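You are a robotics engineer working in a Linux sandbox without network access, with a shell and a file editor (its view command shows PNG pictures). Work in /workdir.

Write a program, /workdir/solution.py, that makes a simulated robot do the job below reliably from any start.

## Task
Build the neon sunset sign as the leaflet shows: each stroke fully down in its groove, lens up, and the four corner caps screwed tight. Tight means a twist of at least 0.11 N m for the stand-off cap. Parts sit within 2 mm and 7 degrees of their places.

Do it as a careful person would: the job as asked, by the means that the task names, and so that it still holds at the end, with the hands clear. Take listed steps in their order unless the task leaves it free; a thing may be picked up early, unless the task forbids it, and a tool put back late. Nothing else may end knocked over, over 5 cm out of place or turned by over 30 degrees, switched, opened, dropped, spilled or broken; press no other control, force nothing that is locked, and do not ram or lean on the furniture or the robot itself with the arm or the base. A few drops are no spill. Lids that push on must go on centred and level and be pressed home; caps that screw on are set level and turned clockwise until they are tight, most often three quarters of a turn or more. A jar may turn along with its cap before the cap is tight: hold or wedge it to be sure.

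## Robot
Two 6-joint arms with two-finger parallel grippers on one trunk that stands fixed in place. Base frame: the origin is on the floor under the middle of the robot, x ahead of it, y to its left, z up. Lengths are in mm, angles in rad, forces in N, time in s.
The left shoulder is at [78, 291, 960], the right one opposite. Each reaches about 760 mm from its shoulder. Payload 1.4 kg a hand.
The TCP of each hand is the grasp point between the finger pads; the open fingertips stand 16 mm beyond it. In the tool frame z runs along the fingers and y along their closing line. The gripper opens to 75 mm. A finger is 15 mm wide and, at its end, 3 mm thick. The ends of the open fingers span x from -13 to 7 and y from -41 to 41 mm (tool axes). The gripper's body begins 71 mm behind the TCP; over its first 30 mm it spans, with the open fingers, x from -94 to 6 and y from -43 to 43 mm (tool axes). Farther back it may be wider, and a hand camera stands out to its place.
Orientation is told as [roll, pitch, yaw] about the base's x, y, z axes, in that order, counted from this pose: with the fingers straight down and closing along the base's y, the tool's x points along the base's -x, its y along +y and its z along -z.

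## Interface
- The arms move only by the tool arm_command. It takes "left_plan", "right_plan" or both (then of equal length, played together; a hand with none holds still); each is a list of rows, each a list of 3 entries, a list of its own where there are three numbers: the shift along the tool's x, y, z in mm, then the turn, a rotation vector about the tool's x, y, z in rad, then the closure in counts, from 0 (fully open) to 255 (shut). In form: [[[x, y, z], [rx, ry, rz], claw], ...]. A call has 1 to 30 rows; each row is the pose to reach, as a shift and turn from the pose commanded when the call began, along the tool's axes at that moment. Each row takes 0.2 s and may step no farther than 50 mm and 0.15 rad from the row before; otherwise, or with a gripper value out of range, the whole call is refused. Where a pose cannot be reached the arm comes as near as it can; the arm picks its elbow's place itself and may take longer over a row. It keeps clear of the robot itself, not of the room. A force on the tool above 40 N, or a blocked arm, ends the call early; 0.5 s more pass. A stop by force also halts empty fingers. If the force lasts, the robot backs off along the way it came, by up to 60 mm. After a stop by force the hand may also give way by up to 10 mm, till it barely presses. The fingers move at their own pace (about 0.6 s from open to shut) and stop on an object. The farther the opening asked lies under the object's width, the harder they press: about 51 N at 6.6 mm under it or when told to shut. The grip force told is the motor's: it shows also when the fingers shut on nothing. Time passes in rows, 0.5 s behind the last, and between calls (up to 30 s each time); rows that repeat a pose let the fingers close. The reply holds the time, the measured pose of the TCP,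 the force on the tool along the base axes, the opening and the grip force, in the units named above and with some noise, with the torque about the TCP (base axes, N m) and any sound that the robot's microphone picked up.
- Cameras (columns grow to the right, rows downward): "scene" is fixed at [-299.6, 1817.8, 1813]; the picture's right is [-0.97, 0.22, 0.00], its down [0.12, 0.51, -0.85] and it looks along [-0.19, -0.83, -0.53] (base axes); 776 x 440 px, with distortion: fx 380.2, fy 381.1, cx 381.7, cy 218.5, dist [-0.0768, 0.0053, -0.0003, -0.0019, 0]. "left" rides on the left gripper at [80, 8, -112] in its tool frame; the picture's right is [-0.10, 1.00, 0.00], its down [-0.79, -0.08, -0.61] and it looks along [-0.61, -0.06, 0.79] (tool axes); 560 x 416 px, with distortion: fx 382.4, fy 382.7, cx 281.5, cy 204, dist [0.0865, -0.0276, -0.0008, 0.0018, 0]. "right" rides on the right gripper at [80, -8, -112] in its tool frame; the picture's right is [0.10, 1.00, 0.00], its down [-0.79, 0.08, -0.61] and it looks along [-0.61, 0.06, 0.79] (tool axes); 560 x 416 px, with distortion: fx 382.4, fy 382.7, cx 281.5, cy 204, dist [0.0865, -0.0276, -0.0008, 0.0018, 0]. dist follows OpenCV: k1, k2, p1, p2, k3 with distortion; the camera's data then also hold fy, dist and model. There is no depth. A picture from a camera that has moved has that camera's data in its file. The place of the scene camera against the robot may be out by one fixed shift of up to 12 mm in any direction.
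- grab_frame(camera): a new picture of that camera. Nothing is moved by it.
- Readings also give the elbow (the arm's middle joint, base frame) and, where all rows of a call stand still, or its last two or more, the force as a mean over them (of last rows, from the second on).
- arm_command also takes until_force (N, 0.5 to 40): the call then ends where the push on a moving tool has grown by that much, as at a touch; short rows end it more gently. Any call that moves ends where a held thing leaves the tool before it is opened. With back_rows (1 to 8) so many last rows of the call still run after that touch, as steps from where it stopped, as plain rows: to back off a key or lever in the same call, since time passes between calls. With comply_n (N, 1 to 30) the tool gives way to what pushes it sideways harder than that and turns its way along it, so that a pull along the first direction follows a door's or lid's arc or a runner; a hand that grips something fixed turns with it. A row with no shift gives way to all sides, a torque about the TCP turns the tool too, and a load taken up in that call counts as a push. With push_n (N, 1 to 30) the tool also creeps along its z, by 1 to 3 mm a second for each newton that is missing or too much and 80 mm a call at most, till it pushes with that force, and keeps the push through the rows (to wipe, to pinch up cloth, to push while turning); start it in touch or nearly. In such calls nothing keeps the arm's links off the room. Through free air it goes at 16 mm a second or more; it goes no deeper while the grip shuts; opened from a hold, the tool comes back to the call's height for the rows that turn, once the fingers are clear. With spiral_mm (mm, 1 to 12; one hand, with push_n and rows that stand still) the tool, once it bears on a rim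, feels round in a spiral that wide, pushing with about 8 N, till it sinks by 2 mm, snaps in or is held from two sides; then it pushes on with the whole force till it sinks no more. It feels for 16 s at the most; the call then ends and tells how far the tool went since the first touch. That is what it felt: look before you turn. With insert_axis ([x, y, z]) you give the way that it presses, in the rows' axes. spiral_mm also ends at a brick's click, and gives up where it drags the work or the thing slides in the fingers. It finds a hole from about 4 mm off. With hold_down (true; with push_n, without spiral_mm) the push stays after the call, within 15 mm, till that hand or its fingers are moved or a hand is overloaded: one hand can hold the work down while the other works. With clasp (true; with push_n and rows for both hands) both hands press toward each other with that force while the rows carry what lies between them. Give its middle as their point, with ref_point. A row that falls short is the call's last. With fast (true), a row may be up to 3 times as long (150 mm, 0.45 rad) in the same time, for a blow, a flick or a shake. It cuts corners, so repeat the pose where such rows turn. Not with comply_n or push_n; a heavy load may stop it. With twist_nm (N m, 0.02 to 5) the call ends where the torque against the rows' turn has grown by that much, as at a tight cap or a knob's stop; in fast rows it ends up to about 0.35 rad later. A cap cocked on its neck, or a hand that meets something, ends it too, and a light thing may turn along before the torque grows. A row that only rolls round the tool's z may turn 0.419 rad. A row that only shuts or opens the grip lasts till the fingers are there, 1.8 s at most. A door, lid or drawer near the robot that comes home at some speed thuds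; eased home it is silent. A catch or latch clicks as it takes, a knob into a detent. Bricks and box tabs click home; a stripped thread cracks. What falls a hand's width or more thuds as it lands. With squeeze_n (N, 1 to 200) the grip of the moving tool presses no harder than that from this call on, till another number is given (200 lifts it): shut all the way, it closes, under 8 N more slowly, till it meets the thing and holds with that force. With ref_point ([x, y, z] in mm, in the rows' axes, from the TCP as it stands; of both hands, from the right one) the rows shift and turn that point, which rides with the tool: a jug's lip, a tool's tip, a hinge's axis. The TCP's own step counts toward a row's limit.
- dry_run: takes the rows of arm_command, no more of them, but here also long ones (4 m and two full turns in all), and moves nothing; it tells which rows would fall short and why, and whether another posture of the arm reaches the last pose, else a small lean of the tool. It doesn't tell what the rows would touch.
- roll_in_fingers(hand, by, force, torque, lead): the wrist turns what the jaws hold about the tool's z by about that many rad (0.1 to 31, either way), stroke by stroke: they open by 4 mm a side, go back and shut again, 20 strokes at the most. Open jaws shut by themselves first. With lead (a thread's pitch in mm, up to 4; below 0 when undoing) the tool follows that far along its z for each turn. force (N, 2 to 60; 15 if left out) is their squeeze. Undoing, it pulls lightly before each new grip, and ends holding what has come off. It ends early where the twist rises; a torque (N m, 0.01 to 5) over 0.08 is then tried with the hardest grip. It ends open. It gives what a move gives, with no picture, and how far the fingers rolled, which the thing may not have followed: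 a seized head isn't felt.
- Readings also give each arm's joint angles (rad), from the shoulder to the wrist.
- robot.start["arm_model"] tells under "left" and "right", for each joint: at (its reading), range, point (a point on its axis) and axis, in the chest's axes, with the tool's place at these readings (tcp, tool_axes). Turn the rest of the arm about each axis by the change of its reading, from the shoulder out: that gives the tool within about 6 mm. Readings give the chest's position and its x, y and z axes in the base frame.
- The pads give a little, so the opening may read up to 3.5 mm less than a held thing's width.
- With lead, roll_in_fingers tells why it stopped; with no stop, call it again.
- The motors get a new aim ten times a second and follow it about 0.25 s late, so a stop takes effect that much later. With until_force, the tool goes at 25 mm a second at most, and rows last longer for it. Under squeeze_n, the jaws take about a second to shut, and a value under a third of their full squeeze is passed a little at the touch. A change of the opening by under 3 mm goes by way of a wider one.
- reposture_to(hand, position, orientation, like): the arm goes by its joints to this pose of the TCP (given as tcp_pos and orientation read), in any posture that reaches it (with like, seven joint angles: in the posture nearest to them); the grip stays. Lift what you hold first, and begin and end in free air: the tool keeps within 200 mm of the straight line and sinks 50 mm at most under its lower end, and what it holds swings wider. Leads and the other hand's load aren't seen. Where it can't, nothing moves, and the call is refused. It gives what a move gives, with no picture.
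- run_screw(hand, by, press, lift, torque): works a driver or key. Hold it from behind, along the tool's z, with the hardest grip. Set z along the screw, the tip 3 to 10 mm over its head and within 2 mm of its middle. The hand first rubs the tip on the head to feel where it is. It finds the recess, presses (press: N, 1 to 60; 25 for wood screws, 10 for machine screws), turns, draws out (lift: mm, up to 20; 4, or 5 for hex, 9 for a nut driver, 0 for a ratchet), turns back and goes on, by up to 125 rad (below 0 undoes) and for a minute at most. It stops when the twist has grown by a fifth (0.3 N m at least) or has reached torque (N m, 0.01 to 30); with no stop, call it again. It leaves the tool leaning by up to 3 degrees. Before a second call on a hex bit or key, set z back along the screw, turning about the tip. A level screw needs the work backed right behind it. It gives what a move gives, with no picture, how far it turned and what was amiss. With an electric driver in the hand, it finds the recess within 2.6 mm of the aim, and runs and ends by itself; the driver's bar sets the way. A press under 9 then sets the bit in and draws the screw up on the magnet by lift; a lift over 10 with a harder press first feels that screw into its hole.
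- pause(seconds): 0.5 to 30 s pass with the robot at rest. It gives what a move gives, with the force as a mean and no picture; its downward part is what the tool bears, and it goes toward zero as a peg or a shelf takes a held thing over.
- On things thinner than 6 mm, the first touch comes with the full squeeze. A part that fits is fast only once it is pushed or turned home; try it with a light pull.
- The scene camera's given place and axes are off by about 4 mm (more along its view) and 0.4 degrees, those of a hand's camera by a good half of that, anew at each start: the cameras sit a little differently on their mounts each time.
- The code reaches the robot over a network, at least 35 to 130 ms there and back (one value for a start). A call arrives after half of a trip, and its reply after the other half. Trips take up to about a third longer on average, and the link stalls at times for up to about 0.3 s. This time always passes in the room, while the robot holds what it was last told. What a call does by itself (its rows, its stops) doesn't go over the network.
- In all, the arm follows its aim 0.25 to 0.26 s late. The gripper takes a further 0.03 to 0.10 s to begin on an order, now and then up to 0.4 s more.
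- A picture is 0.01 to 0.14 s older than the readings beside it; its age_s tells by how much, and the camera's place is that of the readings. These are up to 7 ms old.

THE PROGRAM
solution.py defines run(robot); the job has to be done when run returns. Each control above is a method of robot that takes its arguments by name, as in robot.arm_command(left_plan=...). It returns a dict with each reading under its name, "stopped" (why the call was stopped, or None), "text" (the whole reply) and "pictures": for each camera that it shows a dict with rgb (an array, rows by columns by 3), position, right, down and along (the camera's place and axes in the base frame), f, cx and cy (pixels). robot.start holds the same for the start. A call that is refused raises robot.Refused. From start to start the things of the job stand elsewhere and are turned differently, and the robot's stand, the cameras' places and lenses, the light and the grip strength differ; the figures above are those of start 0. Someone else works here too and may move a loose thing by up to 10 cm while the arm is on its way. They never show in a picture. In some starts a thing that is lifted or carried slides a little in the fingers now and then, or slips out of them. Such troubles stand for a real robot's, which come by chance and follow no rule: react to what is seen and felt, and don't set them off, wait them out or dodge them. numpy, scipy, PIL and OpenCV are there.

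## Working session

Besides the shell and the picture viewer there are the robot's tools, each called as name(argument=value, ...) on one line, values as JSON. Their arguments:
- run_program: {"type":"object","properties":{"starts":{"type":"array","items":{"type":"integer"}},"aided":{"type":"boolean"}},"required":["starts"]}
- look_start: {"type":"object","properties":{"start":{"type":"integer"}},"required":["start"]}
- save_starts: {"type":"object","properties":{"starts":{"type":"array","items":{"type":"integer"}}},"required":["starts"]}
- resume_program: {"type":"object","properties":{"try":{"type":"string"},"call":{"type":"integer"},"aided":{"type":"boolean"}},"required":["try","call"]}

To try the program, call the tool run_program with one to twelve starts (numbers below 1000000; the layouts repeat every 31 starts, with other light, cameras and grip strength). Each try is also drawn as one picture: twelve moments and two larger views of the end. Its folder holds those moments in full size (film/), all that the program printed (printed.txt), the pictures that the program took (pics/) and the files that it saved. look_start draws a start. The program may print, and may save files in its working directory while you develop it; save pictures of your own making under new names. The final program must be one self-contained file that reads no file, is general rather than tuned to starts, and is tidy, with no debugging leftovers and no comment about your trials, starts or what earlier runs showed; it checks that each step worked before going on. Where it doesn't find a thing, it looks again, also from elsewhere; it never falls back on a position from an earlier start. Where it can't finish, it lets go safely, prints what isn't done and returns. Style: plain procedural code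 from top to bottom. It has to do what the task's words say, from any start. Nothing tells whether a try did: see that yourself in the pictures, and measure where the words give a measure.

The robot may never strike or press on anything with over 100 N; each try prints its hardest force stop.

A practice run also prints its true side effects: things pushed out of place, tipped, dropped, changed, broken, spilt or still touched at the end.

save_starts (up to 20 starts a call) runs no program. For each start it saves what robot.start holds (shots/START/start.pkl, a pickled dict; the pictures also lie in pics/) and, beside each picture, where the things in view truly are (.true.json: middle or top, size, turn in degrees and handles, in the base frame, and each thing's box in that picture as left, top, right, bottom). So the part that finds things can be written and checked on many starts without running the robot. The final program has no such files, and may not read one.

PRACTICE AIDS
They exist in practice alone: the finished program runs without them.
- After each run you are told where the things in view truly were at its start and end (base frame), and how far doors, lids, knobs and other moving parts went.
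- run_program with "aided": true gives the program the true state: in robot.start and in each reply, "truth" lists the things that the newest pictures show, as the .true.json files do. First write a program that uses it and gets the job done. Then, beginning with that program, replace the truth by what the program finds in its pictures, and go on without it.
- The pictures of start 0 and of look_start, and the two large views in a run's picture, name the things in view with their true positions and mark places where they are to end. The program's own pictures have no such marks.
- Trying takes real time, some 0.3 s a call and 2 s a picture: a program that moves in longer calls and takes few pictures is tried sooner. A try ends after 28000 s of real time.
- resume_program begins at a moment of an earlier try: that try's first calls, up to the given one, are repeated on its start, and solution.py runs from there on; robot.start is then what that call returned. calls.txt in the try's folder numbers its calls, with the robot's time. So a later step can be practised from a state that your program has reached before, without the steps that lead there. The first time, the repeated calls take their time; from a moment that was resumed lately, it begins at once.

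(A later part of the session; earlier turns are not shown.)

```bash
mkdir -p /workdir/dev/src; cd /workdir/dev/src; cat > p1_geom.py <<'EOF'
"""Builds the neon sunset sign: sixteen strokes into their grooves, then four screw caps.

The arms' readings are some degrees off, so the grooved board serves as a calibration
target.  Every grasp and every insertion is aimed with the hand's own camera and is
checked in a picture afterwards.  Lengths are in mm; poses are 4 x 4 matrices.
"""
import math

import cv2
import numpy as np
from scipy.ndimage import map_coordinates
from scipy.optimize import least_squares
from scipy.spatial.transform import Rotation

# ---------------------------------------------------------------- poses

FINGERS_DOWN = np.diag([-1.0, 1.0, -1.0])


def pose(place=(0, 0, 0), turn=(0, 0, 0)):
    """The pose with this place and this rotation vector."""
    T = np.eye(4)
    T[:3, :3] = cv2.Rodrigues(np.array(turn, float))[0]
    T[:3, 3] = place
    return T


def flat_pose(x, y, z, yaw):
    return pose((x, y, z), (0, 0, yaw))


def inverse(T):
    out = np.eye(4)
    out[:3, :3] = T[:3, :3].T
    out[:3, 3] = -T[:3, 3] @ T[:3, :3]
    return out


def apply(T, points):
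    return np.asarray(points, float) @ T[:3, :3].T + T[:3, 3]


def turn_of(T):
    return Rotation.from_matrix(T[:3, :3]).as_rotvec()


def yaw_of(T):
    return math.atan2(T[1, 0], T[0, 0])


def lean_of(T):
    """The angle in degrees between a pose's z axis and the upright."""
    return math.degrees(math.acos(np.clip(T[2, 2], -1, 1)))


def wrap(angle):
    return (angle + math.pi) % (2 * math.pi) - math.pi


def norm(vectors):
    return np.linalg.norm(vectors, axis=-1)


def unit(vectors):
    return vectors / (norm(vectors)[..., None] + 1e-9)


def shifted(T, shift):
    return pose(shift) @ T


def raised(T, height):
    return shifted(T, (0, 0, height))


def turned(T, turn, about):
    """The pose T turned by a rotation vector (base axes) about a point."""
    return pose(about, turn) @ pose(-np.asarray(about, float)) @ T


def blend(A, B, share):
    step = inverse(A) @ B
    return A @ pose(step[:3, 3] * share, turn_of(step) * share)


def tool_pose(tip, yaw, tilt, side=0.0):
    """The TCP's pose with the fingertips at tip, leaning by tilt toward the heading yaw."""
    T = pose(tip, (0, 0, yaw)) @ pose(turn=(0, -tilt, 0)) @ pose(turn=(side, 0, 0))
    T[:3, :3] = T[:3, :3] @ FINGERS_DOWN
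    return T @ pose(-TIP)


# ---------------------------------------------------------------- the kit

TABLE_Z = 740.0
BOARD_Z = 770.0
BOARD_HALF = np.array([170.0, 120.0])
GROOVE_DEPTH = 4.4
GROOVE_HALF_WIDTH = 4.5
STUDS = np.array([[-153.0, -103.0], [153.0, -103.0], [-153.0, 103.0], [153.0, 103.0]])
STUD_HEIGHT = 10.0
CAP_RADIUS, CAP_TOP_RADIUS, CAP_HEIGHT = 11.4, 9.5, 14.0
STROKE_HEIGHT = 15.0
PROFILE = np.array([[3.2, 0], [4, 1.3], [4, 11], [3.46, 13], [2, 14.46], [0, 15],
                    [-2, 14.46], [-3.46, 13], [-4, 11], [-4, 1.3], [-3.2, 0]])


def rounded(corners, radius):
    """A polyline with its corners rounded."""
    corners = np.array(corners, float)
    line = [corners[0]]
    for a, b, c in zip(corners, corners[1:], corners[2:]):
        u, v = unit(a - b), unit(c - b)
        half = math.acos(u @ v) / 2
        middle = b + unit(u + v) * radius / math.sin(half)
        first = b + u * radius / math.tan(half) - middle
        sweep = (2 * half - math.pi) * np.sign(u[0] * v[1] - u[1] * v[0])
        angles = math.atan2(first[1], first[0]) + np.linspace(0, sweep, 9)
        line += list(middle + radius * np.c_[np.cos(angles), np.sin(angles)])
    return np.array(line + [corners[-1]])


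def wave(half_length, swing):
    x = np.linspace(-1, 1, 41)
    return np.c_[half_length * x, swing * np.sin(math.pi * x)]


def arc(radius):
    angles = np.linspace(math.pi + 0.012, -0.012, 41)
    return radius * np.c_[np.cos(angles), np.sin(angles)]


# Each groove's middle line; its stroke is half a millimetre shorter at either end.
LINES = {
    'sun': arc(35.9),
    'ray': np.array([[-17.5, 0], [17.5, 0]]),
    'hull': rounded([[-13.3, 22.5], [0, 0], [64.05, 0], [81.2, 21.85]], 9.9),
    'mainsail': rounded([[0, 74.45], [0, 0], [53.95, 0], [21.75, 58.35]], 7.3),
    'jib': rounded([[40.25, 60.4], [0, 0], [38.45, 0]], 7.1),
    'long wave': wave(40.35, 4.85),
    'short wave': wave(28.35, 3.4),
    'gull': rounded([[-21.45, 16.2], [0, 0], [21.45, 16.2]], 9.3),
}
LINE_MIDDLES = {kind: (line.min(0) + line.max(0)) / 2 for kind, line in LINES.items()}
REVERSIBLE = ('ray', 'long wave', 'short wave')

# The grooves in the leaflet's order: kind, x, y and degrees in the board's frame.
GROOVES = [
    ('sun', -65.9, -20.0, 0.1),
    ('ray', -134.45, 2.3, 162), ('ray', -108.25, 38.35, 126), ('ray', -65.9, 52.05, 90),
    ('ray', -23.6, 38.3, 54), ('ray', 2.55, 2.3, 18),
    ('hull', 59.25, -35.0, 0.4), ('mainsail', 96.05, 8.0, 0), ('jib', 36.05, 8.0, 0),
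    ('long wave', -99.8, -63.95, -0.35), ('long wave', 0.15, -63.95, -0.35),
    ('long wave', 100.1, -63.95, -0.35),
    ('short wave', -49.95, -97.95, -0.45), ('short wave', 49.95, -97.95, -0.45),
    ('gull', -110.65, 79.2, 8.1), ('gull', 6.5, 77.2, -10.0),
]


def line_length(kind):
    return norm(np.diff(LINES[kind], axis=0)).sum()


def along_line(kind, distances):
    """Points and tangents at these distances along a stroke, about the stroke's middle."""
    line = LINES[kind] - LINE_MIDDLES[kind]
    run = np.r_[0, np.cumsum(norm(np.diff(line, axis=0)))]

    def at(d):
        return np.c_[np.interp(d, run, line[:, 0]), np.interp(d, run, line[:, 1])]

    return at(distances), unit(at(distances + 1.0) - at(distances - 1.0))


def seat_of(groove):
    """The pose, in the board's frame, of a stroke that is fully down in this groove."""
    kind, x, y, degrees = GROOVES[groove]
    return flat_pose(x, y, -GROOVE_DEPTH, math.radians(degrees)) @ pose((*LINE_MIDDLES[kind], 0))


def stroke_mesh(kind):
    """Rings of surface points along a stroke; the stroke's foot is at z = 0."""
    length = line_length(kind)
    points, tangents = along_line(kind, np.linspace(0.5, length - 0.5, int(length / 2.5)))
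    across = tangents[:, ::-1] * [-1, 1]
    flat = points[:, None] + across[:, None] * PROFILE[None, :, :1]
    return np.dstack([flat, np.broadcast_to(PROFILE[:, 1], flat.shape[:2])])


def board_edges():
    """Points, outward normals and groove numbers (-1: the rim) of the board's edges."""
    points, normals, owners = [], [], []
    for groove, (kind, *_) in enumerate(GROOVES):
        length, seat = line_length(kind), seat_of(groove)
        middle, tangents = along_line(kind, np.linspace(2, length - 2, int(length / 3)))
        across = tangents[:, ::-1] * [-1, 1]
        ends, outward = along_line(kind, np.array([0, length]))
        outward = outward * [[-1], [1]]
        beside = 1.3 * outward[:, ::-1] * [-1, 1]
        local = np.vstack([middle + GROOVE_HALF_WIDTH * across, middle - GROOVE_HALF_WIDTH * across,
                           ends + beside, ends - beside])
        points.append(local @ seat[:2, :2].T + seat[:2, 3])
        normals.append(np.vstack([across, -across, outward, outward]) @ seat[:2, :2].T)
        owners += [groove] * len(local)
    run = np.linspace(-0.97, 0.97, 40)[:, None]
    for normal in np.array([[1.0, 0], [-1, 0], [0, 1], [0, -1]]):
        points.append((normal + run * normal[::-1]) * BOARD_HALF)
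        normals.append(np.tile(normal, (len(run), 1)))
        owners += [-1] * len(run)
    return np.vstack(points), np.vstack(normals), np.array(owners)


MESHES = {kind: stroke_mesh(kind) for kind in LINES}
EDGE_POINTS, EDGE_NORMALS, EDGE_OWNERS = board_edges()

# ---------------------------------------------------------------- the arms

HANDS = ('left', 'right')
SIDE = {'left': 1, 'right': -1}
OTHER = {'left': 'right', 'right': 'left'}
SHOULDER = {hand: np.array([60.0, 300.0 * SIDE[hand], 960.0]) for hand in HANDS}
UPPER_ARM, FOREARM, FOREARM_BEND = 264.0, math.hypot(245, 60), math.atan2(60, 245)
SHOULDER_REACH, WRIST_DROP = 20.0, 74.0
WRIST_IN_TOOL = np.array([-44.0, 0.0, -166.3])
JOINT_LOW = np.array([-2.58, -1.535, 0.035, -1.535, 0.035, -2.059])
JOINT_HIGH = np.array([3.01, 2.059, 3.054, 1.535, 3.106, 2.059])
TIP = np.array([0.0, 0.0, 16.0])
FULL_OPENING = 75.0


def camera_mount(hand):
    T = pose((79.6, 7.8 * SIDE[hand], -112.2))
    ahead = unit(np.array([-0.6092, -0.0597 * SIDE[hand], 0.7907]))
    right = np.array([-0.0975 * SIDE[hand], 0.9952, 0.0])
    right = unit(right - ahead * (ahead @ right))
    T[:3, :3] = np.c_[right, np.cross(ahead, right), ahead]
    return T


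MOUNT = {hand: camera_mount(hand) for hand in HANDS}


def forward(hand, joints):
    """The TCP's pose(s) at these joint angles."""
    q, s = np.asarray(joints, float), SIDE[hand]
    heading, elbow = -s * q[..., 0], q[..., 1] + q[..., 2] - FOREARM_BEND
    pitch = q[..., 1] + q[..., 2] + q[..., 3] - math.pi
    out = (SHOULDER_REACH + UPPER_ARM * np.sin(q[..., 1]) + FOREARM * np.sin(elbow)
           - WRIST_DROP * np.sin(pitch))
    up = UPPER_ARM * np.cos(q[..., 1]) + FOREARM * np.cos(elbow) - WRIST_DROP * np.cos(pitch)
    wrist = np.stack([pitch, s * (q[..., 4] - math.pi / 2), s * q[..., 5]], -1)
    axes = (Rotation.from_rotvec(heading[..., None] * [0, 0, 1])
            * Rotation.from_euler('YXZ', wrist)).as_matrix() @ FINGERS_DOWN
    T = np.zeros(q.shape[:-1] + (4, 4))
    T[..., :3, :3], T[..., 3, 3] = axes, 1
    T[..., :3, 3] = (SHOULDER[hand] + np.stack([out * np.cos(heading), out * np.sin(heading), up], -1)
                     - axes @ WRIST_IN_TOOL)
    return T


def backward(hand, T):
    """The joint angles for the TCP's pose(s); out of reach, the elbow comes out straight."""
    s, axes = SIDE[hand], T[..., :3, :3] @ FINGERS_DOWN
    wrist = T[..., :3, 3] + T[..., :3, :3] @ WRIST_IN_TOOL - SHOULDER[hand]
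    heading = np.arctan2(wrist[..., 1], wrist[..., 0])
    cos, sin = np.cos(heading)[..., None], np.sin(heading)[..., None]
    ahead = cos * axes[..., 0, :] + sin * axes[..., 1, :]
    beside = cos * axes[..., 1, :] - sin * axes[..., 0, :]
    pitch = np.arctan2(ahead[..., 2], axes[..., 2, 2])
    out = np.hypot(wrist[..., 0], wrist[..., 1]) - SHOULDER_REACH + WRIST_DROP * np.sin(pitch)
    up = wrist[..., 2] + WRIST_DROP * np.cos(pitch)
    span = np.hypot(out, up)
    at_shoulder = (UPPER_ARM ** 2 + span ** 2 - FOREARM ** 2) / (2 * UPPER_ARM * span)
    at_elbow = (UPPER_ARM ** 2 + FOREARM ** 2 - span ** 2) / (2 * UPPER_ARM * FOREARM)
    shoulder = math.pi / 2 - np.arctan2(up, out) - np.arccos(np.clip(at_shoulder, -1, 1))
    elbow = math.pi + FOREARM_BEND - np.arccos(np.clip(at_elbow, -1, 1))
    return np.stack([-s * heading, shoulder, elbow, pitch - shoulder - elbow + math.pi,
                     math.pi / 2 - s * np.arcsin(np.clip(beside[..., 2], -1, 1)),
                     s * np.arctan2(beside[..., 0], beside[..., 1])], -1)


# ---------------------------------------------------------------- what is known

# An arm's errors: six joint offsets, its shoulder's shift, its camera's shift and turn, its sag.
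ERROR_SPREAD = np.r_[np.radians([2, 2, 2, 4, 4, 6]), [2, 2, 2], [2.5, 2.5, 2.5],
                     np.radians([0.3, 0.3, 0.3]), np.radians([0.5, 0.5, 0.3])]

ARM = {}
WORLD = {}


def joint_errors(errors, joints):
    """How far the joints truly stand from their readings."""
    q = np.asarray(joints, float)
    forearm = np.sin(q[..., 1] + q[..., 2] - FOREARM_BEND)
    wrist = np.sin(q[..., 1] + q[..., 2] + q[..., 3])
    off = np.zeros(q.shape) + errors[:6]
    off[..., 1] += errors[15] * (np.sin(q[..., 1]) - 0.6)
    off[..., 2] += errors[16] * (forearm - 0.85)
    off[..., 3] += errors[17] * (wrist - 0.3)
    return off


def true_pose(hand, joints, errors=None):
    """Where the TCP truly is at these joint readings."""
    errors = ARM[hand]['errors'] if errors is None else errors
    T = forward(hand, joints + joint_errors(errors, joints))
    T[..., :3, 3] += errors[6:9]
    return T


def readings_for(hand, T):
    """The joint readings at which the TCP truly has the pose(s) T."""
    errors = ARM[hand]['errors']
    joints = backward(hand, shifted(T, -errors[6:9]))
    return joints - joint_errors(errors, joints)


def true_mount(hand, errors=None):
    errors = ARM[hand]['errors'] if errors is None else errors
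    return shifted(MOUNT[hand], errors[9:12]) @ pose(turn=errors[12:15])


def ease(hand, T):
    """The room, in rad, that the joints have at the pose(s) T; below 0 it is out of reach."""
    joints = readings_for(hand, T)
    room = np.minimum(joints - JOINT_LOW, JOINT_HIGH - joints).min(-1)
    elbow = np.minimum(joints[..., 2], backward(hand, shifted(T, -ARM[hand]['errors'][6:9]))[..., 2])
    return np.minimum(np.minimum(room - 0.05, (elbow - 0.48) / 2), (2.75 - elbow) / 2)

EOF
cat > p2_board.py <<'EOF'

# ---------------------------------------------------------------- pictures

def make_view(hand, picture, joints, width):
    """A hand camera's picture with its lens and with the camera's pose by the calibration."""
    rgb = np.ascontiguousarray(picture['rgb'])
    view = {
        'hand': hand, 'joints': joints, 'width': width, 'rgb': rgb,
        'smooth': cv2.GaussianBlur(rgb.astype(np.float32), (0, 0), 0.6),
        'lens': np.array([[picture['f'], 0, picture['cx']],
                          [0, picture.get('fy', picture['f']), picture['cy']], [0, 0, 1]]),
        'dist': np.array(picture.get('dist', np.zeros(5)), float),
        'camera': true_pose(hand, joints) @ true_mount(hand),
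    }
    view['free'] = free_of_hand(view)
    return view


def to_pixels(view, points):
    """The pixels of points that are given in the camera's frame."""
    depth = np.maximum(points[..., 2], 1e-3)
    x, y = points[..., 0] / depth, points[..., 1] / depth
    k1, k2, p1, p2, k3 = view['dist']
    r2 = np.minimum(x * x + y * y, 2.0)
    radial = 1 + r2 * (k1 + r2 * (k2 + r2 * k3))
    x, y = np.clip(x, -5, 5), np.clip(y, -5, 5)
    lens = view['lens']
    return np.stack([lens[0, 0] * (x * radial + 2 * p1 * x * y + p2 * (r2 + 2 * x * x)) + lens[0, 2],
                     lens[1, 1] * (y * radial + p1 * (r2 + 2 * y * y) + 2 * p2 * x * y) + lens[1, 2]], -1)


def project(view, points, camera=None):
    return to_pixels(view, apply(inverse(view['camera'] if camera is None else camera), points))


def on_level(view, pixels, height):
    """Where the lines of sight through these pixels meet the level at this height."""
    flat = cv2.undistortPoints(np.asarray(pixels, float).reshape(-1, 1, 2), view['lens'], view['dist'])
    sight = np.c_[flat[:, 0], np.ones(len(flat))] @ view['camera'][:3, :3].T
    eye = view['camera'][:3, 3]
    return eye + sight * ((height - eye[2]) / np.minimum(sight[:, 2], -1e-3))[:, None]


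def at_pixels(mask, pixels):
    """A mask's values at these pixels; False outside of the picture."""
    x, y = np.rint(pixels[..., 0]).astype(int), np.rint(pixels[..., 1]).astype(int)
    inside = (x >= 0) & (y >= 0) & (x < mask.shape[1]) & (y < mask.shape[0])
    return inside & (mask[np.clip(y, 0, mask.shape[0] - 1), np.clip(x, 0, mask.shape[1] - 1)] > 0)


def sample(image, pixels):
    """A picture's values at a two-dimensional array of pixels."""
    pixels = pixels.astype(np.float32)
    return cv2.remap(image, pixels[..., 0], pixels[..., 1], cv2.INTER_LINEAR, borderMode=cv2.BORDER_REPLICATE)


def fill_hull(mask, pixels):
    cv2.fillConvexPoly(mask, cv2.convexHull(np.int32(np.rint(pixels * 16))), 1, shift=4)


# A finger's cross-sections from its tip back: z, front x, back x, thickness.
FINGER = np.array([[16, 3.5, -7, 3.0], [-3, 4.5, -19, 5.5], [-18, 5, -30, 10.0], [-45, 5.5, -55, 17.5],
                   [-62, 6, -80, 21.0], [-72, 6, -94, 21.0]])
BODY_ROW = 320


def finger_points(width, side):
    return np.array([[[x, side * (width / 2 + y), z] for x in (front, back) for y in (0, thick)]
                     for z, front, back, thick in FINGER])


def free_of_hand(view):
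    """The pixels that the hand itself doesn't hide."""
    hidden = np.zeros(view['rgb'].shape[:2], np.uint8)
    for side in (1, -1):
        pixels = project(view, finger_points(view['width'], side), true_mount(view['hand']))
        for near, far in zip(pixels, pixels[1:]):
            fill_hull(hidden, np.vstack([near, far]))
    hidden[BODY_ROW:] = 1
    margin = 7 if ARM[view['hand']]['tips'] is not None else 21
    free = 1 - cv2.dilate(hidden, np.ones((margin, margin), np.uint8))
    free[:2], free[:, :2], free[:, -2:] = 0, 0, 0
    return free


def peaks(strength, offsets, reach):
    """For each row of edge strengths the offset of the best edge, and that edge's strength."""
    best = np.argmax(strength * np.exp(-0.5 * (offsets / reach) ** 2), 1)
    inner = (best > 0) & (best < len(offsets) - 1)
    best, rows = np.clip(best, 1, len(offsets) - 2), np.arange(len(best))
    before, top, after = strength[rows, best - 1], strength[rows, best], strength[rows, best + 1]
    fine = np.clip(0.5 * (before - after) / np.minimum(before - 2 * top + after, -1e-6), -1, 1)
    return offsets[best] + fine * (offsets[1] - offsets[0]), top * inner


def robust_step(jacobian, misses, scale, stiffness=0.0, pull=0.0):
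    """A least-squares step that disregards outliers, and the information behind it."""
    step = np.zeros(jacobian.shape[1])
    for _ in range(5):
        weights = 1 / (1 + ((misses + jacobian @ step) / scale) ** 2)
        information = jacobian.T @ (weights[:, None] * jacobian)
        step = -np.linalg.solve(information + stiffness + 1e-6 * np.eye(len(step)),
                                jacobian.T @ (weights * misses) + pull)
    return step, information


def edge_jacobian(view, relative, points, normals):
    """How pixels move along their normals as the points' frame shifts and turns in itself."""
    base = to_pixels(view, apply(relative, points))
    steps = np.diag([0.1] * 3 + [0.001] * 3)
    moved = [to_pixels(view, apply(relative @ pose(s[:3], s[3:]), points)) for s in steps]
    return np.stack([((m - base) * normals).sum(1) / s.sum() for m, s in zip(moved, steps)], 1)


# ---------------------------------------------------------------- the board

def measure_board(view, relative, reach, free):
    """Board edges in the picture: their points, pixel normals and how far off they lie."""
    eye = inverse(relative)[:3, 3]
    slope = ((eye[:2] - EDGE_POINTS) * EDGE_NORMALS).sum(1) / eye[2]
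    groove = EDGE_OWNERS >= 0
    # Of a groove's bright floor the near rim and the far wall's foot are seen.
    points = np.c_[EDGE_POINTS, np.where(groove & (slope < 0), -GROOVE_DEPTH, 0.0)]
    seen = np.where(groove, np.abs(slope) * GROOVE_DEPTH < 2 * GROOVE_HALF_WIDTH - 2.5, slope < 0)
    seen &= ~np.isin(EDGE_OWNERS, list(WORLD['filled'])) & (apply(relative, points)[:, 2] > 30)
    pixels = to_pixels(view, apply(relative, points))
    seen &= at_pixels(free, pixels)
    if seen.sum() < 20:
        return None
    points, pixels, outward = points[seen], pixels[seen], np.c_[EDGE_NORMALS[seen], np.zeros(seen.sum())]
    tangents = to_pixels(view, apply(relative, points + np.cross(outward, [0, 0, 0.5]))) - pixels
    normals = unit(tangents[:, ::-1] * [1, -1])
    normals *= np.sign(((to_pixels(view, apply(relative, points + 0.5 * outward)) - pixels) * normals).sum(1))[:, None]
    offsets = np.arange(-reach - 1, reach + 1.01, 0.5)
    profile = sample(view['smooth'], pixels[:, None] + normals[:, None] * offsets[:, None]).mean(2)
    fall = (profile[:, :-2] - profile[:, 2:]) * np.where(groove[seen], 1, -1)[:, None]
    off, strength = peaks(fall, offsets[1:-1], reach)
    found = strength > 5
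    return points[found], normals[found], off[found], seen.sum()


def fit_board(view, relative, reaches=(8, 5, 3, 2, 2), free=None):
    """Refines the board's pose in the camera's frame; None where it isn't seen."""
    free = view['free'] if free is None else free
    for reach in reaches:
        edges = measure_board(view, relative, reach, free)
        if edges is None or len(edges[0]) < 20:
            return None
        points, normals, off, tried = edges
        jacobian = edge_jacobian(view, relative, points, normals)
        step, information = robust_step(jacobian, -off, reach / 5, np.diag([0.002] * 3 + [100.0] * 3))
        relative = relative @ pose(step[:3], step[3:])
    hits = int((np.abs(jacobian @ step - off) < 0.7).sum())
    return {'relative': relative, 'information': information, 'hits': hits, 'share': hits / tried}


def groove_template(yaw):
    image = np.zeros((140, 140), np.float32)
    for groove, (kind, *_) in enumerate(GROOVES):
        if groove not in WORLD['filled']:
            line = apply(pose(turn=(0, 0, yaw)) @ seat_of(groove), MESHES[kind][:, 5])[:, :2]
            cv2.polylines(image, [np.int32((line + 210) / 3 * 8)], False, 1, 2, shift=3)
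    image = cv2.GaussianBlur(image, (0, 0), 1.2)
    return image - cv2.GaussianBlur(image, (0, 0), 4)


def search_board(view, middle, span, yaws):
    """Looks for the grooves' pattern within span of a place, at these yaws."""
    run = np.arange(-span - 210, span + 210, 3.0)
    x, y = np.meshgrid(middle[0] + run, middle[1] + run)
    pixels = project(view, np.dstack([x, y, np.full_like(x, BOARD_Z)]))
    above = sample(view['smooth'], pixels).min(2)
    ground = cv2.morphologyEx(above, cv2.MORPH_OPEN, np.ones((6, 6), np.uint8))
    ridges = np.clip((above - ground) / (ground + 10), 0, 0.8) * at_pixels(view['free'], pixels)
    guesses = []
    for yaw in yaws:
        _, score, _, (col, row) = cv2.minMaxLoc(
            cv2.matchTemplate(ridges.astype(np.float32), groove_template(yaw), cv2.TM_CCORR))
        guesses.append((score, x[0, col] + 210, y[row, 0] + 210, yaw))
    fits = [fit_board(view, inverse(view['camera']) @ flat_pose(x, y, BOARD_Z, yaw), (12, 10, 8, 6, 4, 3, 2, 2))
            for _, x, y, yaw in sorted(guesses, reverse=True)[:6]]
    return max(filter(sound_fit, fits), key=lambda fit: fit['hits'], default=None)


def sound_fit(fit):
    return fit is not None and fit['hits'] >= 60 and fit['share'] > 0.5


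# ---------------------------------------------------------------- calibration

def record_board(view, fit):
    """Keeps a sight of the board for the calibration."""
    at_tip = fit['relative'] @ np.eye(4)
    middle = apply(inverse(at_tip) @ inverse(MOUNT[view['hand']]), TIP)
    carry = np.eye(6)
    carry[:3, 3:] = -np.cross(np.eye(3), middle)
    spread = (carry @ np.linalg.inv(fit['information'] / 0.5 ** 2 + 1e-6 * np.eye(6)) @ carry.T
              + np.diag([0.6 ** 2] * 3 + [0.002 ** 2] * 3))
    WORLD['sights'].append({'hand': view['hand'], 'joints': view['joints'], 'stand': len(WORLD['stands']) - 1,
                            'relative': fit['relative'] @ pose(middle), 'middle': middle,
                            'whiten': np.linalg.inv(np.linalg.cholesky(spread))})


def calibrate():
    """Fits both arms' errors and the board's stands to all sights of the board."""
    count = len(ERROR_SPREAD)
    groups = []
    for k, hand in enumerate(HANDS):
        sights = [sight for sight in WORLD['sights'] if sight['hand'] == hand]
        if sights:
            groups.append((k, hand, {key: np.array([sight[key] for sight in sights]) for key in sights[0]}))

    def misses(x):
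        boards = np.array([np.linalg.inv(flat_pose(sx, sy, BOARD_Z, yaw / 200))
                           for sx, sy, yaw in x[2 * count:].reshape(-1, 3)])
        out = [x[:2 * count]]
        for k, hand, s in groups:
            errors = x[k * count:(k + 1) * count] * ERROR_SPREAD
            gap = boards[s['stand']] @ true_pose(hand, s['joints'], errors) @ true_mount(hand, errors) @ s['relative']
            miss = np.c_[gap[:, :3, 3] - s['middle'], Rotation.from_matrix(gap[:, :3, :3]).as_rotvec()]
            miss = np.einsum('nij,nj->ni', s['whiten'], miss)
            out.append((miss / (1 + (miss ** 2).sum(1, keepdims=True) / 40) ** 0.25).ravel())
            if ARM[hand]['tips'] is not None:
                out.append((errors[9:12] - ARM[hand]['tips']) / 0.3)
        return np.concatenate(out)

    start = np.r_[ARM['left']['errors'] / ERROR_SPREAD, ARM['right']['errors'] / ERROR_SPREAD,
                  (np.array(WORLD['stands']) * [1, 1, 200]).ravel()]
    x = least_squares(misses, start, max_nfev=8).x
    for k, hand in enumerate(HANDS):
        ARM[hand]['errors'] = x[k * count:(k + 1) * count] * ERROR_SPREAD
    WORLD['stands'] = list(x[2 * count:].reshape(-1, 3) / [1, 1, 200])


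def board_pose():
    x, y, yaw = WORLD['stands'][-1]
    return flat_pose(x, y, BOARD_Z, yaw)

EOF
cat > p4_motion.py <<'EOF'

# ---------------------------------------------------------------- moving

SHUT = 255


def claw_for(width):
    return int(round(SHUT * (1 - width / FULL_OPENING)))


def take_readings(reply):
    for hand in HANDS:
        T = pose(reply[hand + '_tcp_pos'])
        T[:3, :3] = Rotation.from_euler('xyz', reply[hand + '_orientation']).as_matrix() @ FINGERS_DOWN
        ARM[hand].update(read=T, joints=backward(hand, T), width=reply[hand + '_width'],
                         force=np.array(reply[hand + '_force']),
                         torque=np.array(reply[hand + '_wrist_torque']))
    WORLD['time'] = reply['t']  #DBG


def begin(robot):
    WORLD.clear()
    WORLD.update(robot=robot, stands=[], sights=[], filled=set())
    for hand in HANDS:
        ARM[hand] = {'errors': np.zeros(len(ERROR_SPREAD)), 'tips': None, 'claw': 0}
    take_readings(robot.start)
    for hand in HANDS:
        ARM[hand]['aim'] = ARM[hand]['read']


def tool(hand):
    """Where the TCP is."""
    return true_pose(hand, ARM[hand]['joints'])


def aim(hand):
    """Where the TCP was last told to be."""
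    return true_pose(hand, backward(hand, ARM[hand]['aim']))


def within_a_row(A, B):
    step = inverse(A) @ B
    return max(norm(step[:3, 3]) / 48, norm(turn_of(step)) / 0.135)


def drive(paths, claw=None, **options):
    """Plays a list of true poses for one hand or for both; True where it ran to its end."""
    aims = {hand: [ARM[hand]['aim']] + list(forward(hand, readings_for(hand, np.array(path))))
            for hand, path in paths.items()}
    rows = {hand: [] for hand in paths}
    for k in range(len(next(iter(paths.values())))):
        count = max(1, math.ceil(max(within_a_row(*path[k:k + 2]) for path in aims.values())))
        for hand, path in aims.items():
            rows[hand] += [blend(path[k], path[k + 1], (i + 1) / count) for i in range(count)]
    while any(rows.values()):
        steps = {hand: [inverse(ARM[hand]['aim']) @ T for T in rows[hand][:30]] for hand in rows}
        count = min(next((i for i, step in enumerate(path) if norm(turn_of(step)) > 1.5), len(path))
                    for path in steps.values())
        plans = {}
        for hand in rows:
            ARM[hand]['claw'] = ARM[hand]['claw'] if claw is None else claw
            plans[hand + '_plan'] = [[step[:3, 3].tolist(), turn_of(step).tolist(), ARM[hand]['claw']]
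                                     for step in steps[hand][:count]]
            ARM[hand]['aim'], rows[hand] = rows[hand][count - 1], rows[hand][count:]
        reply = WORLD['robot'].arm_command(**plans, **options)
        take_readings(reply)
        trace('drive', reply, plans)  #DBG
        if reply['stopped'] or 'out of reach' in reply['text']:
            log('STOPPED', reply['stopped'], [l for l in reply['text'].split('\n') if 'out of reach' in l])  #DBG
            for hand in rows:
                ARM[hand].update(aim=ARM[hand]['read'], adrift=True)
            return False
    return True


def look(hand):
    """A new view from this hand's camera."""
    picture = WORLD['robot'].grab_frame(camera=hand)['pictures'][hand]
    view = make_view(hand, picture, ARM[hand]['joints'], ARM[hand]['width'])
    keep_view(view, picture)  #DBG
    return view


def swing(hand, start, end):
    """Poses along the joints' own way from start to end, nowhere lower than the straight line."""
    first, last = readings_for(hand, start), readings_for(hand, end)
    fine = true_pose(hand, first + np.linspace(0, 1, 11)[:, None] * (last - first))
    count = math.ceil(10.5 * max(within_a_row(A, B) for A, B in zip(fine, fine[1:])) + 1e-6)
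    shares = np.linspace(0, 1, count + 1)[1:]
    path = true_pose(hand, first + shares[:, None] * (last - first))
    path[:, 2, 3] = np.maximum(path[:, 2, 3], start[2, 3] + shares * (end[2, 3] - start[2, 3]))
    return list(path)

EOF
cat > dbg.py <<'EOF'
import pickle, time  #DBG
VIEWS = []  #DBG
TRACE = []  #DBG
def log(*a):  #DBG
    print('[%.0f]' % WORLD.get('time', 0), *[np.round(x, 2).tolist() if isinstance(x, (np.ndarray, float, np.floating)) else x for x in a], flush=True)  #DBG
def trace(tag, reply, plans):  #DBG
    TRACE.append((tag, {k: v for k, v in reply.items() if k not in ('pictures', 'truth')}, {h: ARM[h]['aim'].copy() for h in HANDS}))  #DBG
    WORLD['calls'] = WORLD.get('calls', 0) + 1  #DBG
def keep_view(view, picture):  #DBG
    WORLD['calls'] = WORLD.get('calls', 0) + 1  #DBG
    view['n'] = len(VIEWS)  #DBG
    VIEWS.append(dict(hand=view['hand'], joints=view['joints'], width=view['width'], picture={k: v for k, v in picture.items() if k != 'rgb'}, errors=ARM[view['hand']]['errors'].copy(), tips=ARM[view['hand']]['tips'], stands=list(WORLD['stands']), filled=set(WORLD['filled']), time=WORLD['time'], call=WORLD['calls'], note=WORLD.get('note'), held=ARM[view['hand']].get('held')))  #DBG
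def dump():  #DBG
    pickle.dump(dict(views=VIEWS, trace=TRACE, arm=ARM, world={k: v for k, v in WORLD.items() if k not in ('robot', 'views')}), open('dump.pkl', 'wb'))  #DBG
EOF
cat > ../x_survey.py <<'EOF'
def view_pose(hand, point, distance, roll, tilt, side=0.0):
    heading = math.atan2(point[1] - SHOULDER[hand][1], point[0] - SHOULDER[hand][0])
    T = pose(turn=(0, 0, heading)) @ pose(turn=(0, -math.radians(tilt), 0)) @ pose(turn=(math.radians(side), 0, 0)) @ pose(turn=(0, 0, math.radians(roll)))
    T[:3, :3] = T[:3, :3] @ FINGERS_DOWN
    sight = T[:3, :3] @ [-math.sin(0.5), 0, math.cos(0.5)]
    return shifted(T, np.array(point) - sight * distance - T[:3, :3] @ MOUNT[hand][:3, 3])
def goto(hand, T, claw=None):
    if ease(hand, T) < 0 or T[0,3]>600: log('unreachable', T[:3,3]); return False
    p = swing(hand, aim(hand), T)
    return drive({hand: p + p[-1:] * 2}, claw)
def park(hand):
    goto(hand, tool_pose((230, 430 * SIDE[hand], 950), 0.6 * SIDE[hand], 0))
def see_board(view):
    if WORLD['stands']:
        x, y, yaw = WORLD['stands'][-1]
        fit = search_board(view, (x, y), 60, yaw + np.radians(np.arange(-15, 16, 3)))
    else:
        fit = search_board(view, (480, -20), 240, np.radians(np.arange(0, 360, 4)))
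        if fit:
            T = view['camera'] @ fit['relative']
            WORLD['stands'].append(np.array([T[0, 3], T[1, 3], yaw_of(T)]))
    if fit:
        record_board(view, fit); calibrate()
        log('board', view['hand'], fit['hits'], fit['share'], WORLD['stands'][-1] * [1, 1, 57.3])
    else: log('no board')
def run(robot):
    t0=time.time()
    begin(robot)
    for hand in HANDS: park(hand)
    for hand in HANDS:
        s = SIDE[hand]
        goto(hand, view_pose(hand, (480, 0, 770), 380, 0, 0), SHUT); see_board(look(hand))
        B = board_pose()[:3, 3]
        for d, roll, tilt, side, dx,dy in [(300,-90,25,0,0,40),(200,-45,15,-15,-40,60),(200,0,35,0,30,-60),(220,20,-5,0,-60,80),(300,45,20,15,0,0),(220,95,20,0,0,60),(190,-20,10,0,-50,100)]:
            if goto(hand, view_pose(hand, B + [dx, dy * s, 0], d, roll, tilt, side)): see_board(look(hand))
        for x, y, d, roll, tilt in [(300, 80, 330, 0, -12), (300, 330, 330, 0, -12), (380, 520, 330, 0, -5), (560, 480, 350, 0, 5), (680, 420, 330, 0, 15), (680, 230, 330, 0, 15), (660, 50, 330, 0, 18)]:
            if goto(hand, view_pose(hand, (x, y * s, 740), d, roll, tilt)): look(hand)
        for x,y in [(350,200),(400,300),(400,400)]:
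            goto(hand, view_pose(hand, (x, y * s, 740), 260, 0, 0), 0); look(hand)
        drive({hand:[aim(hand)]*3},claw_for(8)); look(hand)
        park(hand)
        log(hand, ARM[hand]['errors'] / ERROR_SPREAD)
    log('real',time.time()-t0)
    dump()
EOF
cd ..; cat > mk.sh <<'EOF'
#!/bin/bash
# usage: mk.sh main.py  -> builds solution.py and dev/lib.py
cd /workdir/dev
cat src/p[1-7]_*.py src/dbg.py > lib.py
cat lib.py ${1:-src/p8_main.py} > ../solution.py
EOF
chmod +x mk.sh; ./mk.sh x_survey.py; python3 -c "
import sys; sys.path.insert(0,'..')
from solution import *
class R: pass
r=R(); r.start=pickle.load(open('../shots/19/start.pkl','rb')); begin(r)
for h in HANDS:
    v=make_view(h,r.start['pictures'][h],ARM[h]['joints'],75.); t=time.time(); see_board(v); print(time.time()-t)
"
```

```text
[0] board left 240 0.94 [554.3, -35.68, -173.71]
0.28734850883483887
[0] board right 108 0.89 [530.7, -59.4, -178.57]
0.15900087356567383
```

run_program(starts=[1,11,12,17,19,25])

```text
start 1: the program crashed; ended at 4 s after 3 calls; force stops 0; side effects: none; picture: runs/009_start1/film.png
truly, at the start (base frame, mm): grooved backboard middle [481.0, 70.0, 760.0], turned -90.0 degrees; neon sun middle [645.0, 194.0, 748.0], turned 91.0 degrees; neon ray middle [603.0, 408.0, 748.0], turned 77.0 degrees; neon ray middle [517.0, 304.0, 748.0], turned 47.0 degrees; neon ray middle [562.0, -309.0, 748.0], turned 49.0 degrees; neon ray middle [604.0, -334.0, 748.0], turned -75.0 degrees; neon hull middle [603.0, -185.0, 748.0], turned 86.0 degrees; neon mainsail middle [746.0, 395.0, 748.0], turned -76.0 degrees; neon jib middle [433.0, -254.0, 748.0], turned 80.0 degrees; long neon wave middle [340.0, 332.0, 748.0], turned -147.0 degrees; long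 neon wave middle [304.0, -406.0, 748.0], turned -173.0 degrees; long neon wave middle [376.0, 500.0, 748.0], turned 168.0 degrees; short neon wave middle [283.0, -164.0, 748.0], turned -78.0 degrees; short neon wave middle [315.0, 224.0, 748.0], turned 43.0 degrees; neon gull middle [530.0, -144.0, 748.0], turned 174.0 degrees; neon gull middle [499.0, 469.0, 748.0], turned 170.0 degrees
truly, at the end (base frame, mm): grooved backboard middle [481.0, 70.0, 760.0], turned -90.0 degrees; neon ray middle [603.0, 408.0, 748.0], turned 77.0 degrees; neon ray middle [517.0, 304.0, 748.0], turned 47.0 degrees; neon ray middle [562.0, -309.0, 748.0], turned 49.0 degrees; neon mainsail middle [746.0, 395.0, 748.0], turned -76.0 degrees; neon jib middle [433.0, -254.0, 748.0], turned 80.0 degrees; long neon wave middle [340.0, 332.0, 748.0], turned -147.0 degrees; long neon wave middle [304.0, -406.0, 748.0], turned -173.0 degrees; long neon wave middle [376.0, 500.0, 748.0], turned 168.0 degrees; short neon wave middle [315.0, 224.0, 748.0], turned 43.0 degrees; neon gull middle [499.0, 469.0, 748.0], turned 170.0 degrees; folded teal t-shirt middle [472.0, 697.0, 771.0], turned -89.0 degrees; folded teal t-shirt middle [464.0, 689.0, 750.0], turned -91.0 degrees
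[4] unreachable [391.99, 53.28, 991.28]
[4] no board
Traceback (most recent call last):
  File "solution.py", line 708, in run
    B = board_pose()[:3, 3]
        ~~~~~~~~~~^^
  File "solution.py", line 566, in board_pose
    x, y, yaw = WORLD['stands'][-1]
                ~~~~~~~~~~~~~~~^^^^
IndexError: list index out of range

start 11: the program crashed; ended at 4 s after 3 calls; force stops 0; side effects: none; picture: runs/009_start11/film.png
truly, at the start (base frame, mm): grooved backboard middle [601.0, 8.0, 760.0], turned 87.0 degrees; neon sun middle [524.0, 511.0, 748.0], turned -170.0 degrees; neon ray middle [359.0, 365.0, 748.0], turned 146.0 degrees; neon ray middle [413.0, 164.0, 748.0], turned -174.0 degrees; neon ray middle [693.0, -331.0, 748.0], turned -29.0 degrees; neon ray middle [367.0, -38.0, 748.0], turned -49.0 degrees; neon ray middle [375.0, -281.0, 748.0], turned 12.0 degrees; neon hull middle [521.0, -291.0, 748.0], turned -24.0 degrees; neon mainsail middle [625.0, 364.0, 748.0], turned -177.0 degrees; neon jib middle [377.0, -208.0, 748.0], turned 8.0 degrees; long neon wave middle [357.0, 519.0, 748.0], turned 161.0 degrees; long neon wave middle [628.0, -230.0, 748.0], turned 86.0 degrees; long neon wave middle [432.0, 421.0, 748.0], turned 163.0 degrees; short neon wave middle [472.0, -211.0, 748.0], turned 2.0 degrees; short neon wave middle [567.0, 416.0, 748.0], turned 95.0 degrees; neon gull middle [371.0, -133.0, 748.0], turned 168.0 degrees
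truly, at the end (base frame, mm): grooved backboard middle [601.0, 8.0, 760.0], turned 87.0 degrees; neon sun middle [524.0, 511.0, 748.0], turned -170.0 degrees; neon ray middle [359.0, 365.0, 748.0], turned 146.0 degrees; neon ray middle [375.0, -281.0, 748.0], turned 12.0 degrees; neon hull middle [521.0, -291.0, 748.0], turned -24.0 degrees; neon mainsail middle [625.0, 364.0, 748.0], turned -177.0 degrees; neon jib middle [377.0, -208.0, 748.0], turned 8.0 degrees; long neon wave middle [357.0, 519.0, 748.0], turned 161.0 degrees; long neon wave middle [628.0, -230.0, 748.0], turned 86.0 degrees; long neon wave middle [432.0, 421.0, 748.0], turned 163.0 degrees; short neon wave middle [472.0, -211.0, 748.0], turned 2.0 degrees; short neon wave middle [567.0, 416.0, 748.0], turned 95.0 degrees; neon gull middle [426.0, 252.0, 748.0], turned -57.0 degrees; stand-off cap middle [492.0, 358.0, 747.0], turned 139.0 degrees; folded teal t-shirt middle [522.0, 697.0, 771.0], turned -89.0 degrees; folded teal t-shirt middle [514.0, 689.0, 750.0], turned -91.0 degrees
[4] unreachable [391.99, 53.28, 991.28]
[4] no board
Traceback (most recent call last):
  File "solution.py", line 708, in run
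    B = board_pose()[:3, 3]
        ~~~~~~~~~~^^
  File "solution.py", line 566, in board_pose
    x, y, yaw = WORLD['stands'][-1]
                ~~~~~~~~~~~~~~~^^^^
IndexError: list index out of range

start 12: the program crashed; ended at 5 s after 3 calls; force stops 0; side effects: none; picture: runs/009_start12/film.png
truly, at the start (base frame, mm): grooved backboard middle [590.0, -66.0, 760.0], turned -92.0 degrees; neon sun middle [471.0, 408.0, 748.0], turned -9.0 degrees; neon ray middle [395.0, 261.0, 748.0], turned 15.0 degrees; neon ray middle [485.0, -440.0, 748.0], turned 142.0 degrees; neon ray middle [616.0, -278.0, 748.0], turned -83.0 degrees; neon ray middle [758.0, -145.0, 748.0], turned -156.0 degrees; neon hull middle [545.0, -308.0, 748.0], turned 126.0 degrees; neon mainsail middle [773.0, 195.0, 748.0], turned 35.0 degrees; neon jib middle [419.0, -289.0, 748.0], turned 81.0 degrees; long neon wave middle [392.0, 130.0, 748.0], turned 111.0 degrees; long neon wave middle [514.0, -396.0, 748.0], turned 0.0 degrees; long neon wave middle [486.0, 271.0, 748.0], turned -6.0 degrees; short neon wave middle [416.0, -473.0, 748.0], turned -177.0 degrees; short neon wave middle [661.0, 337.0, 748.0], turned 144.0 degrees; neon gull middle [443.0, -377.0, 748.0], turned -100.0 degrees; neon gull middle [486.0, 196.0, 748.0], turned 41.0 degrees
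truly, at the end (base frame, mm): grooved backboard middle [590.0, -66.0, 760.0], turned -92.0 degrees; neon sun middle [471.0, 408.0, 748.0], turned -9.0 degrees; neon ray middle [395.0, 261.0, 748.0], turned 15.0 degrees; neon ray middle [485.0, -440.0, 748.0], turned 142.0 degrees; neon ray middle [616.0, -278.0, 748.0], turned -83.0 degrees; neon hull middle [545.0, -308.0, 748.0], turned 126.0 degrees; neon mainsail middle [773.0, 195.0, 748.0], turned 35.0 degrees; neon jib middle [419.0, -289.0, 748.0], turned 81.0 degrees; long neon wave middle [392.0, 130.0, 748.0], turned 111.0 degrees; long neon wave middle [514.0, -396.0, 748.0], turned 0.0 degrees; long neon wave middle [486.0, 271.0, 748.0], turned -6.0 degrees; short neon wave middle [416.0, -473.0, 748.0], turned -177.0 degrees; neon gull middle [443.0, -377.0, 748.0], turned -100.0 degrees; stand-off cap middle [382.0, -385.0, 747.0], turned 117.0 degrees; stand-off cap middle [617.0, -378.0, 747.0], turned -3.0 degrees; folded teal t-shirt middle [572.0, 597.0, 771.0], turned -89.0 degrees
[4] unreachable [391.99, 53.28, 991.28]
[4] no board
Traceback (most recent call last):
  File "solution.py", line 708, in run
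    B = board_pose()[:3, 3]
        ~~~~~~~~~~^^
  File "solution.py", line 566, in board_pose
    x, y, yaw = WORLD['stands'][-1]
                ~~~~~~~~~~~~~~~^^^^
IndexError: list index out of range

start 17: the program crashed; ended at 5 s after 3 calls; force stops 0; side effects: none; picture: runs/009_start17/film.png
truly, at the start (base frame, mm): grooved backboard middle [524.0, -52.0, 760.0], turned 94.0 degrees; neon sun middle [755.0, 267.0, 748.0], turned 8.0 degrees; neon ray middle [401.0, 346.0, 748.0], turned -23.0 degrees; neon ray middle [302.0, 166.0, 748.0], turned 0.0 degrees; neon ray middle [427.0, -449.0, 748.0], turned -32.0 degrees; neon ray middle [277.0, -266.0, 748.0], turned 2.0 degrees; neon ray middle [767.0, -402.0, 748.0], turned 107.0 degrees; neon hull middle [691.0, -410.0, 748.0], turned -148.0 degrees; neon mainsail middle [511.0, 214.0, 748.0], turned 100.0 degrees; neon jib middle [540.0, -333.0, 748.0], turned -161.0 degrees; long neon wave middle [303.0, 296.0, 748.0], turned 100.0 degrees; long neon wave middle [393.0, -314.0, 748.0], turned 46.0 degrees; long neon wave middle [483.0, 345.0, 748.0], turned 178.0 degrees; short neon wave middle [339.0, -232.0, 748.0], turned -60.0 degrees; short neon wave middle [752.0, 180.0, 748.0], turned -146.0 degrees; neon gull middle [317.0, -423.0, 748.0], turned 31.0 degrees
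truly, at the end (base frame, mm): grooved backboard middle [524.0, -52.0, 760.0], turned 94.0 degrees; neon sun middle [755.0, 267.0, 748.0], turned 8.0 degrees; neon ray middle [401.0, 346.0, 748.0], turned -23.0 degrees; neon ray middle [427.0, -449.0, 748.0], turned -32.0 degrees; neon ray middle [277.0, -266.0, 748.0], turned 2.0 degrees; neon ray middle [767.0, -402.0, 748.0], turned 107.0 degrees; neon hull middle [691.0, -410.0, 748.0], turned -148.0 degrees; neon mainsail middle [511.0, 214.0, 748.0], turned 100.0 degrees; neon jib middle [540.0, -333.0, 748.0], turned -161.0 degrees; long neon wave middle [303.0, 296.0, 748.0], turned 100.0 degrees; long neon wave middle [393.0, -314.0, 748.0], turned 46.0 degrees; long neon wave middle [483.0, 345.0, 748.0], turned 178.0 degrees; short neon wave middle [339.0, -232.0, 748.0], turned -60.0 degrees; neon gull middle [317.0, -423.0, 748.0], turned 31.0 degrees; neon gull middle [398.0, 222.0, 748.0], turned -163.0 degrees; folded teal t-shirt middle [472.0, 597.0, 771.0], turned -89.0 degrees
[5] unreachable [391.99, 53.28, 991.28]
[5] no board
Traceback (most recent call last):
  File "solution.py", line 708, in run
    B = board_pose()[:3, 3]
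        ~~~~~~~~~~^^
  File "solution.py", line 566, in board_pose
    x, y, yaw = WORLD['stands'][-1]
                ~~~~~~~~~~~~~~~^^^^
IndexError: list index out of range

start 19: the program crashed; ended at 5 s after 3 calls; force stops 0; side effects: none; picture: runs/009_start19/film.png
truly, at the start (base frame, mm): grooved backboard middle [535.0, -59.0, 760.0], turned -179.0 degrees; neon sun middle [610.0, 417.0, 748.0], turned -34.0 degrees; neon ray middle [432.0, 369.0, 748.0], turned -3.0 degrees; neon ray middle [339.0, 464.0, 748.0], turned 57.0 degrees; neon ray middle [328.0, -416.0, 748.0], turned -131.0 degrees; neon ray middle [414.0, -415.0, 748.0], turned -1.0 degrees; neon hull middle [669.0, -386.0, 748.0], turned -98.0 degrees; neon mainsail middle [632.0, 125.0, 748.0], turned 8.0 degrees; neon jib middle [567.0, -355.0, 748.0], turned 115.0 degrees; long neon wave middle [520.0, 176.0, 748.0], turned -119.0 degrees; long neon wave middle [479.0, -375.0, 748.0], turned 90.0 degrees; long neon wave middle [399.0, 280.0, 748.0], turned 18.0 degrees; short neon wave middle [422.0, -246.0, 748.0], turned 75.0 degrees; short neon wave middle [568.0, 299.0, 748.0], turned -85.0 degrees; neon gull middle [363.0, -280.0, 748.0], turned 22.0 degrees; neon gull middle [378.0, 203.0, 748.0], turned -159.0 degrees
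truly, at the end (base frame, mm): grooved backboard middle [535.0, -59.0, 760.0], turned -179.0 degrees; neon sun middle [610.0, 417.0, 748.0], turned -34.0 degrees; neon ray middle [432.0, 369.0, 748.0], turned -3.0 degrees; neon ray middle [339.0, 464.0, 748.0], turned 57.0 degrees; neon ray middle [328.0, -416.0, 748.0], turned -131.0 degrees; neon hull middle [669.0, -386.0, 748.0], turned -98.0 degrees; neon mainsail middle [632.0, 125.0, 748.0], turned 8.0 degrees; neon jib middle [567.0, -355.0, 748.0], turned 115.0 degrees; long neon wave middle [520.0, 176.0, 748.0], turned -119.0 degrees; long neon wave middle [479.0, -375.0, 748.0], turned 90.0 degrees; long neon wave middle [399.0, 280.0, 748.0], turned 18.0 degrees; short neon wave middle [422.0, -246.0, 748.0], turned 75.0 degrees; short neon wave middle [568.0, 299.0, 748.0], turned -85.0 degrees; neon gull middle [363.0, -280.0, 748.0], turned 22.0 degrees; neon gull middle [378.0, 203.0, 748.0], turned -159.0 degrees; stand-off cap middle [471.0, -261.0, 747.0], turned 39.0 degrees
[4] unreachable [391.99, 53.28, 991.28]
[4] no board
Traceback (most recent call last):
  File "solution.py", line 708, in run
    B = board_pose()[:3, 3]
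        ~~~~~~~~~~^^
  File "solution.py", line 566, in board_pose
    x, y, yaw = WORLD['stands'][-1]
                ~~~~~~~~~~~~~~~^^^^
IndexError: list index out of range

start 25: the program crashed; ended at 6 s after 3 calls; force stops 0; side effects: none; picture: runs/009_start25/film.png
truly, at the start (base frame, mm): grooved backboard middle [430.0, 40.0, 760.0], turned -90.0 degrees; neon sun middle [558.0, 364.0, 748.0], turned -172.0 degrees; neon ray middle [433.0, 393.0, 748.0], turned -78.0 degrees; neon ray middle [593.0, 17.0, 748.0], turned 30.0 degrees; neon ray middle [527.0, -361.0, 748.0], turned -91.0 degrees; neon ray middle [469.0, -196.0, 748.0], turned 100.0 degrees; neon ray middle [622.0, -237.0, 748.0], turned 39.0 degrees; neon hull middle [477.0, -293.0, 748.0], turned 71.0 degrees; neon mainsail middle [734.0, 366.0, 748.0], turned -136.0 degrees; neon jib middle [390.0, -236.0, 748.0], turned -88.0 degrees; long neon wave middle [345.0, 437.0, 748.0], turned 110.0 degrees; long neon wave middle [271.0, -351.0, 748.0], turned 137.0 degrees; long neon wave middle [254.0, 473.0, 748.0], turned 49.0 degrees; short neon wave middle [273.0, -18.0, 748.0], turned 92.0 degrees; short neon wave middle [458.0, 301.0, 748.0], turned 123.0 degrees; neon gull middle [351.0, -329.0, 748.0], turned -112.0 degrees
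truly, at the end (base frame, mm): grooved backboard middle [430.0, 40.0, 760.0], turned -90.0 degrees; neon sun middle [558.0, 364.0, 748.0], turned -172.0 degrees; neon ray middle [433.0, 393.0, 748.0], turned -78.0 degrees; neon ray middle [593.0, 17.0, 748.0], turned 30.0 degrees; neon ray middle [527.0, -361.0, 748.0], turned -91.0 degrees; neon ray middle [622.0, -237.0, 748.0], turned 39.0 degrees; neon hull middle [477.0, -293.0, 748.0], turned 71.0 degrees; neon mainsail middle [734.0, 366.0, 748.0], turned -136.0 degrees; neon jib middle [390.0, -236.0, 748.0], turned -88.0 degrees; long neon wave middle [345.0, 437.0, 748.0], turned 110.0 degrees; long neon wave middle [271.0, -351.0, 748.0], turned 137.0 degrees; long neon wave middle [254.0, 473.0, 748.0], turned 49.0 degrees; short neon wave middle [458.0, 301.0, 748.0], turned 123.0 degrees; neon gull middle [351.0, -329.0, 748.0], turned -112.0 degrees; stand-off cap middle [554.0, 242.0, 747.0], turned -9.0 degrees; stand-off cap middle [221.0, -125.0, 747.0], turned -139.0 degrees
[6] unreachable [391.99, 53.28, 991.28]
[6] no board
Traceback (most recent call last):
  File "solution.py", line 708, in run
    B = board_pose()[:3, 3]
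        ~~~~~~~~~~^^
  File "solution.py", line 566, in board_pose
    x, y, yaw = WORLD['stands'][-1]
                ~~~~~~~~~~~~~~~^^^^
IndexError: list index out of range
```

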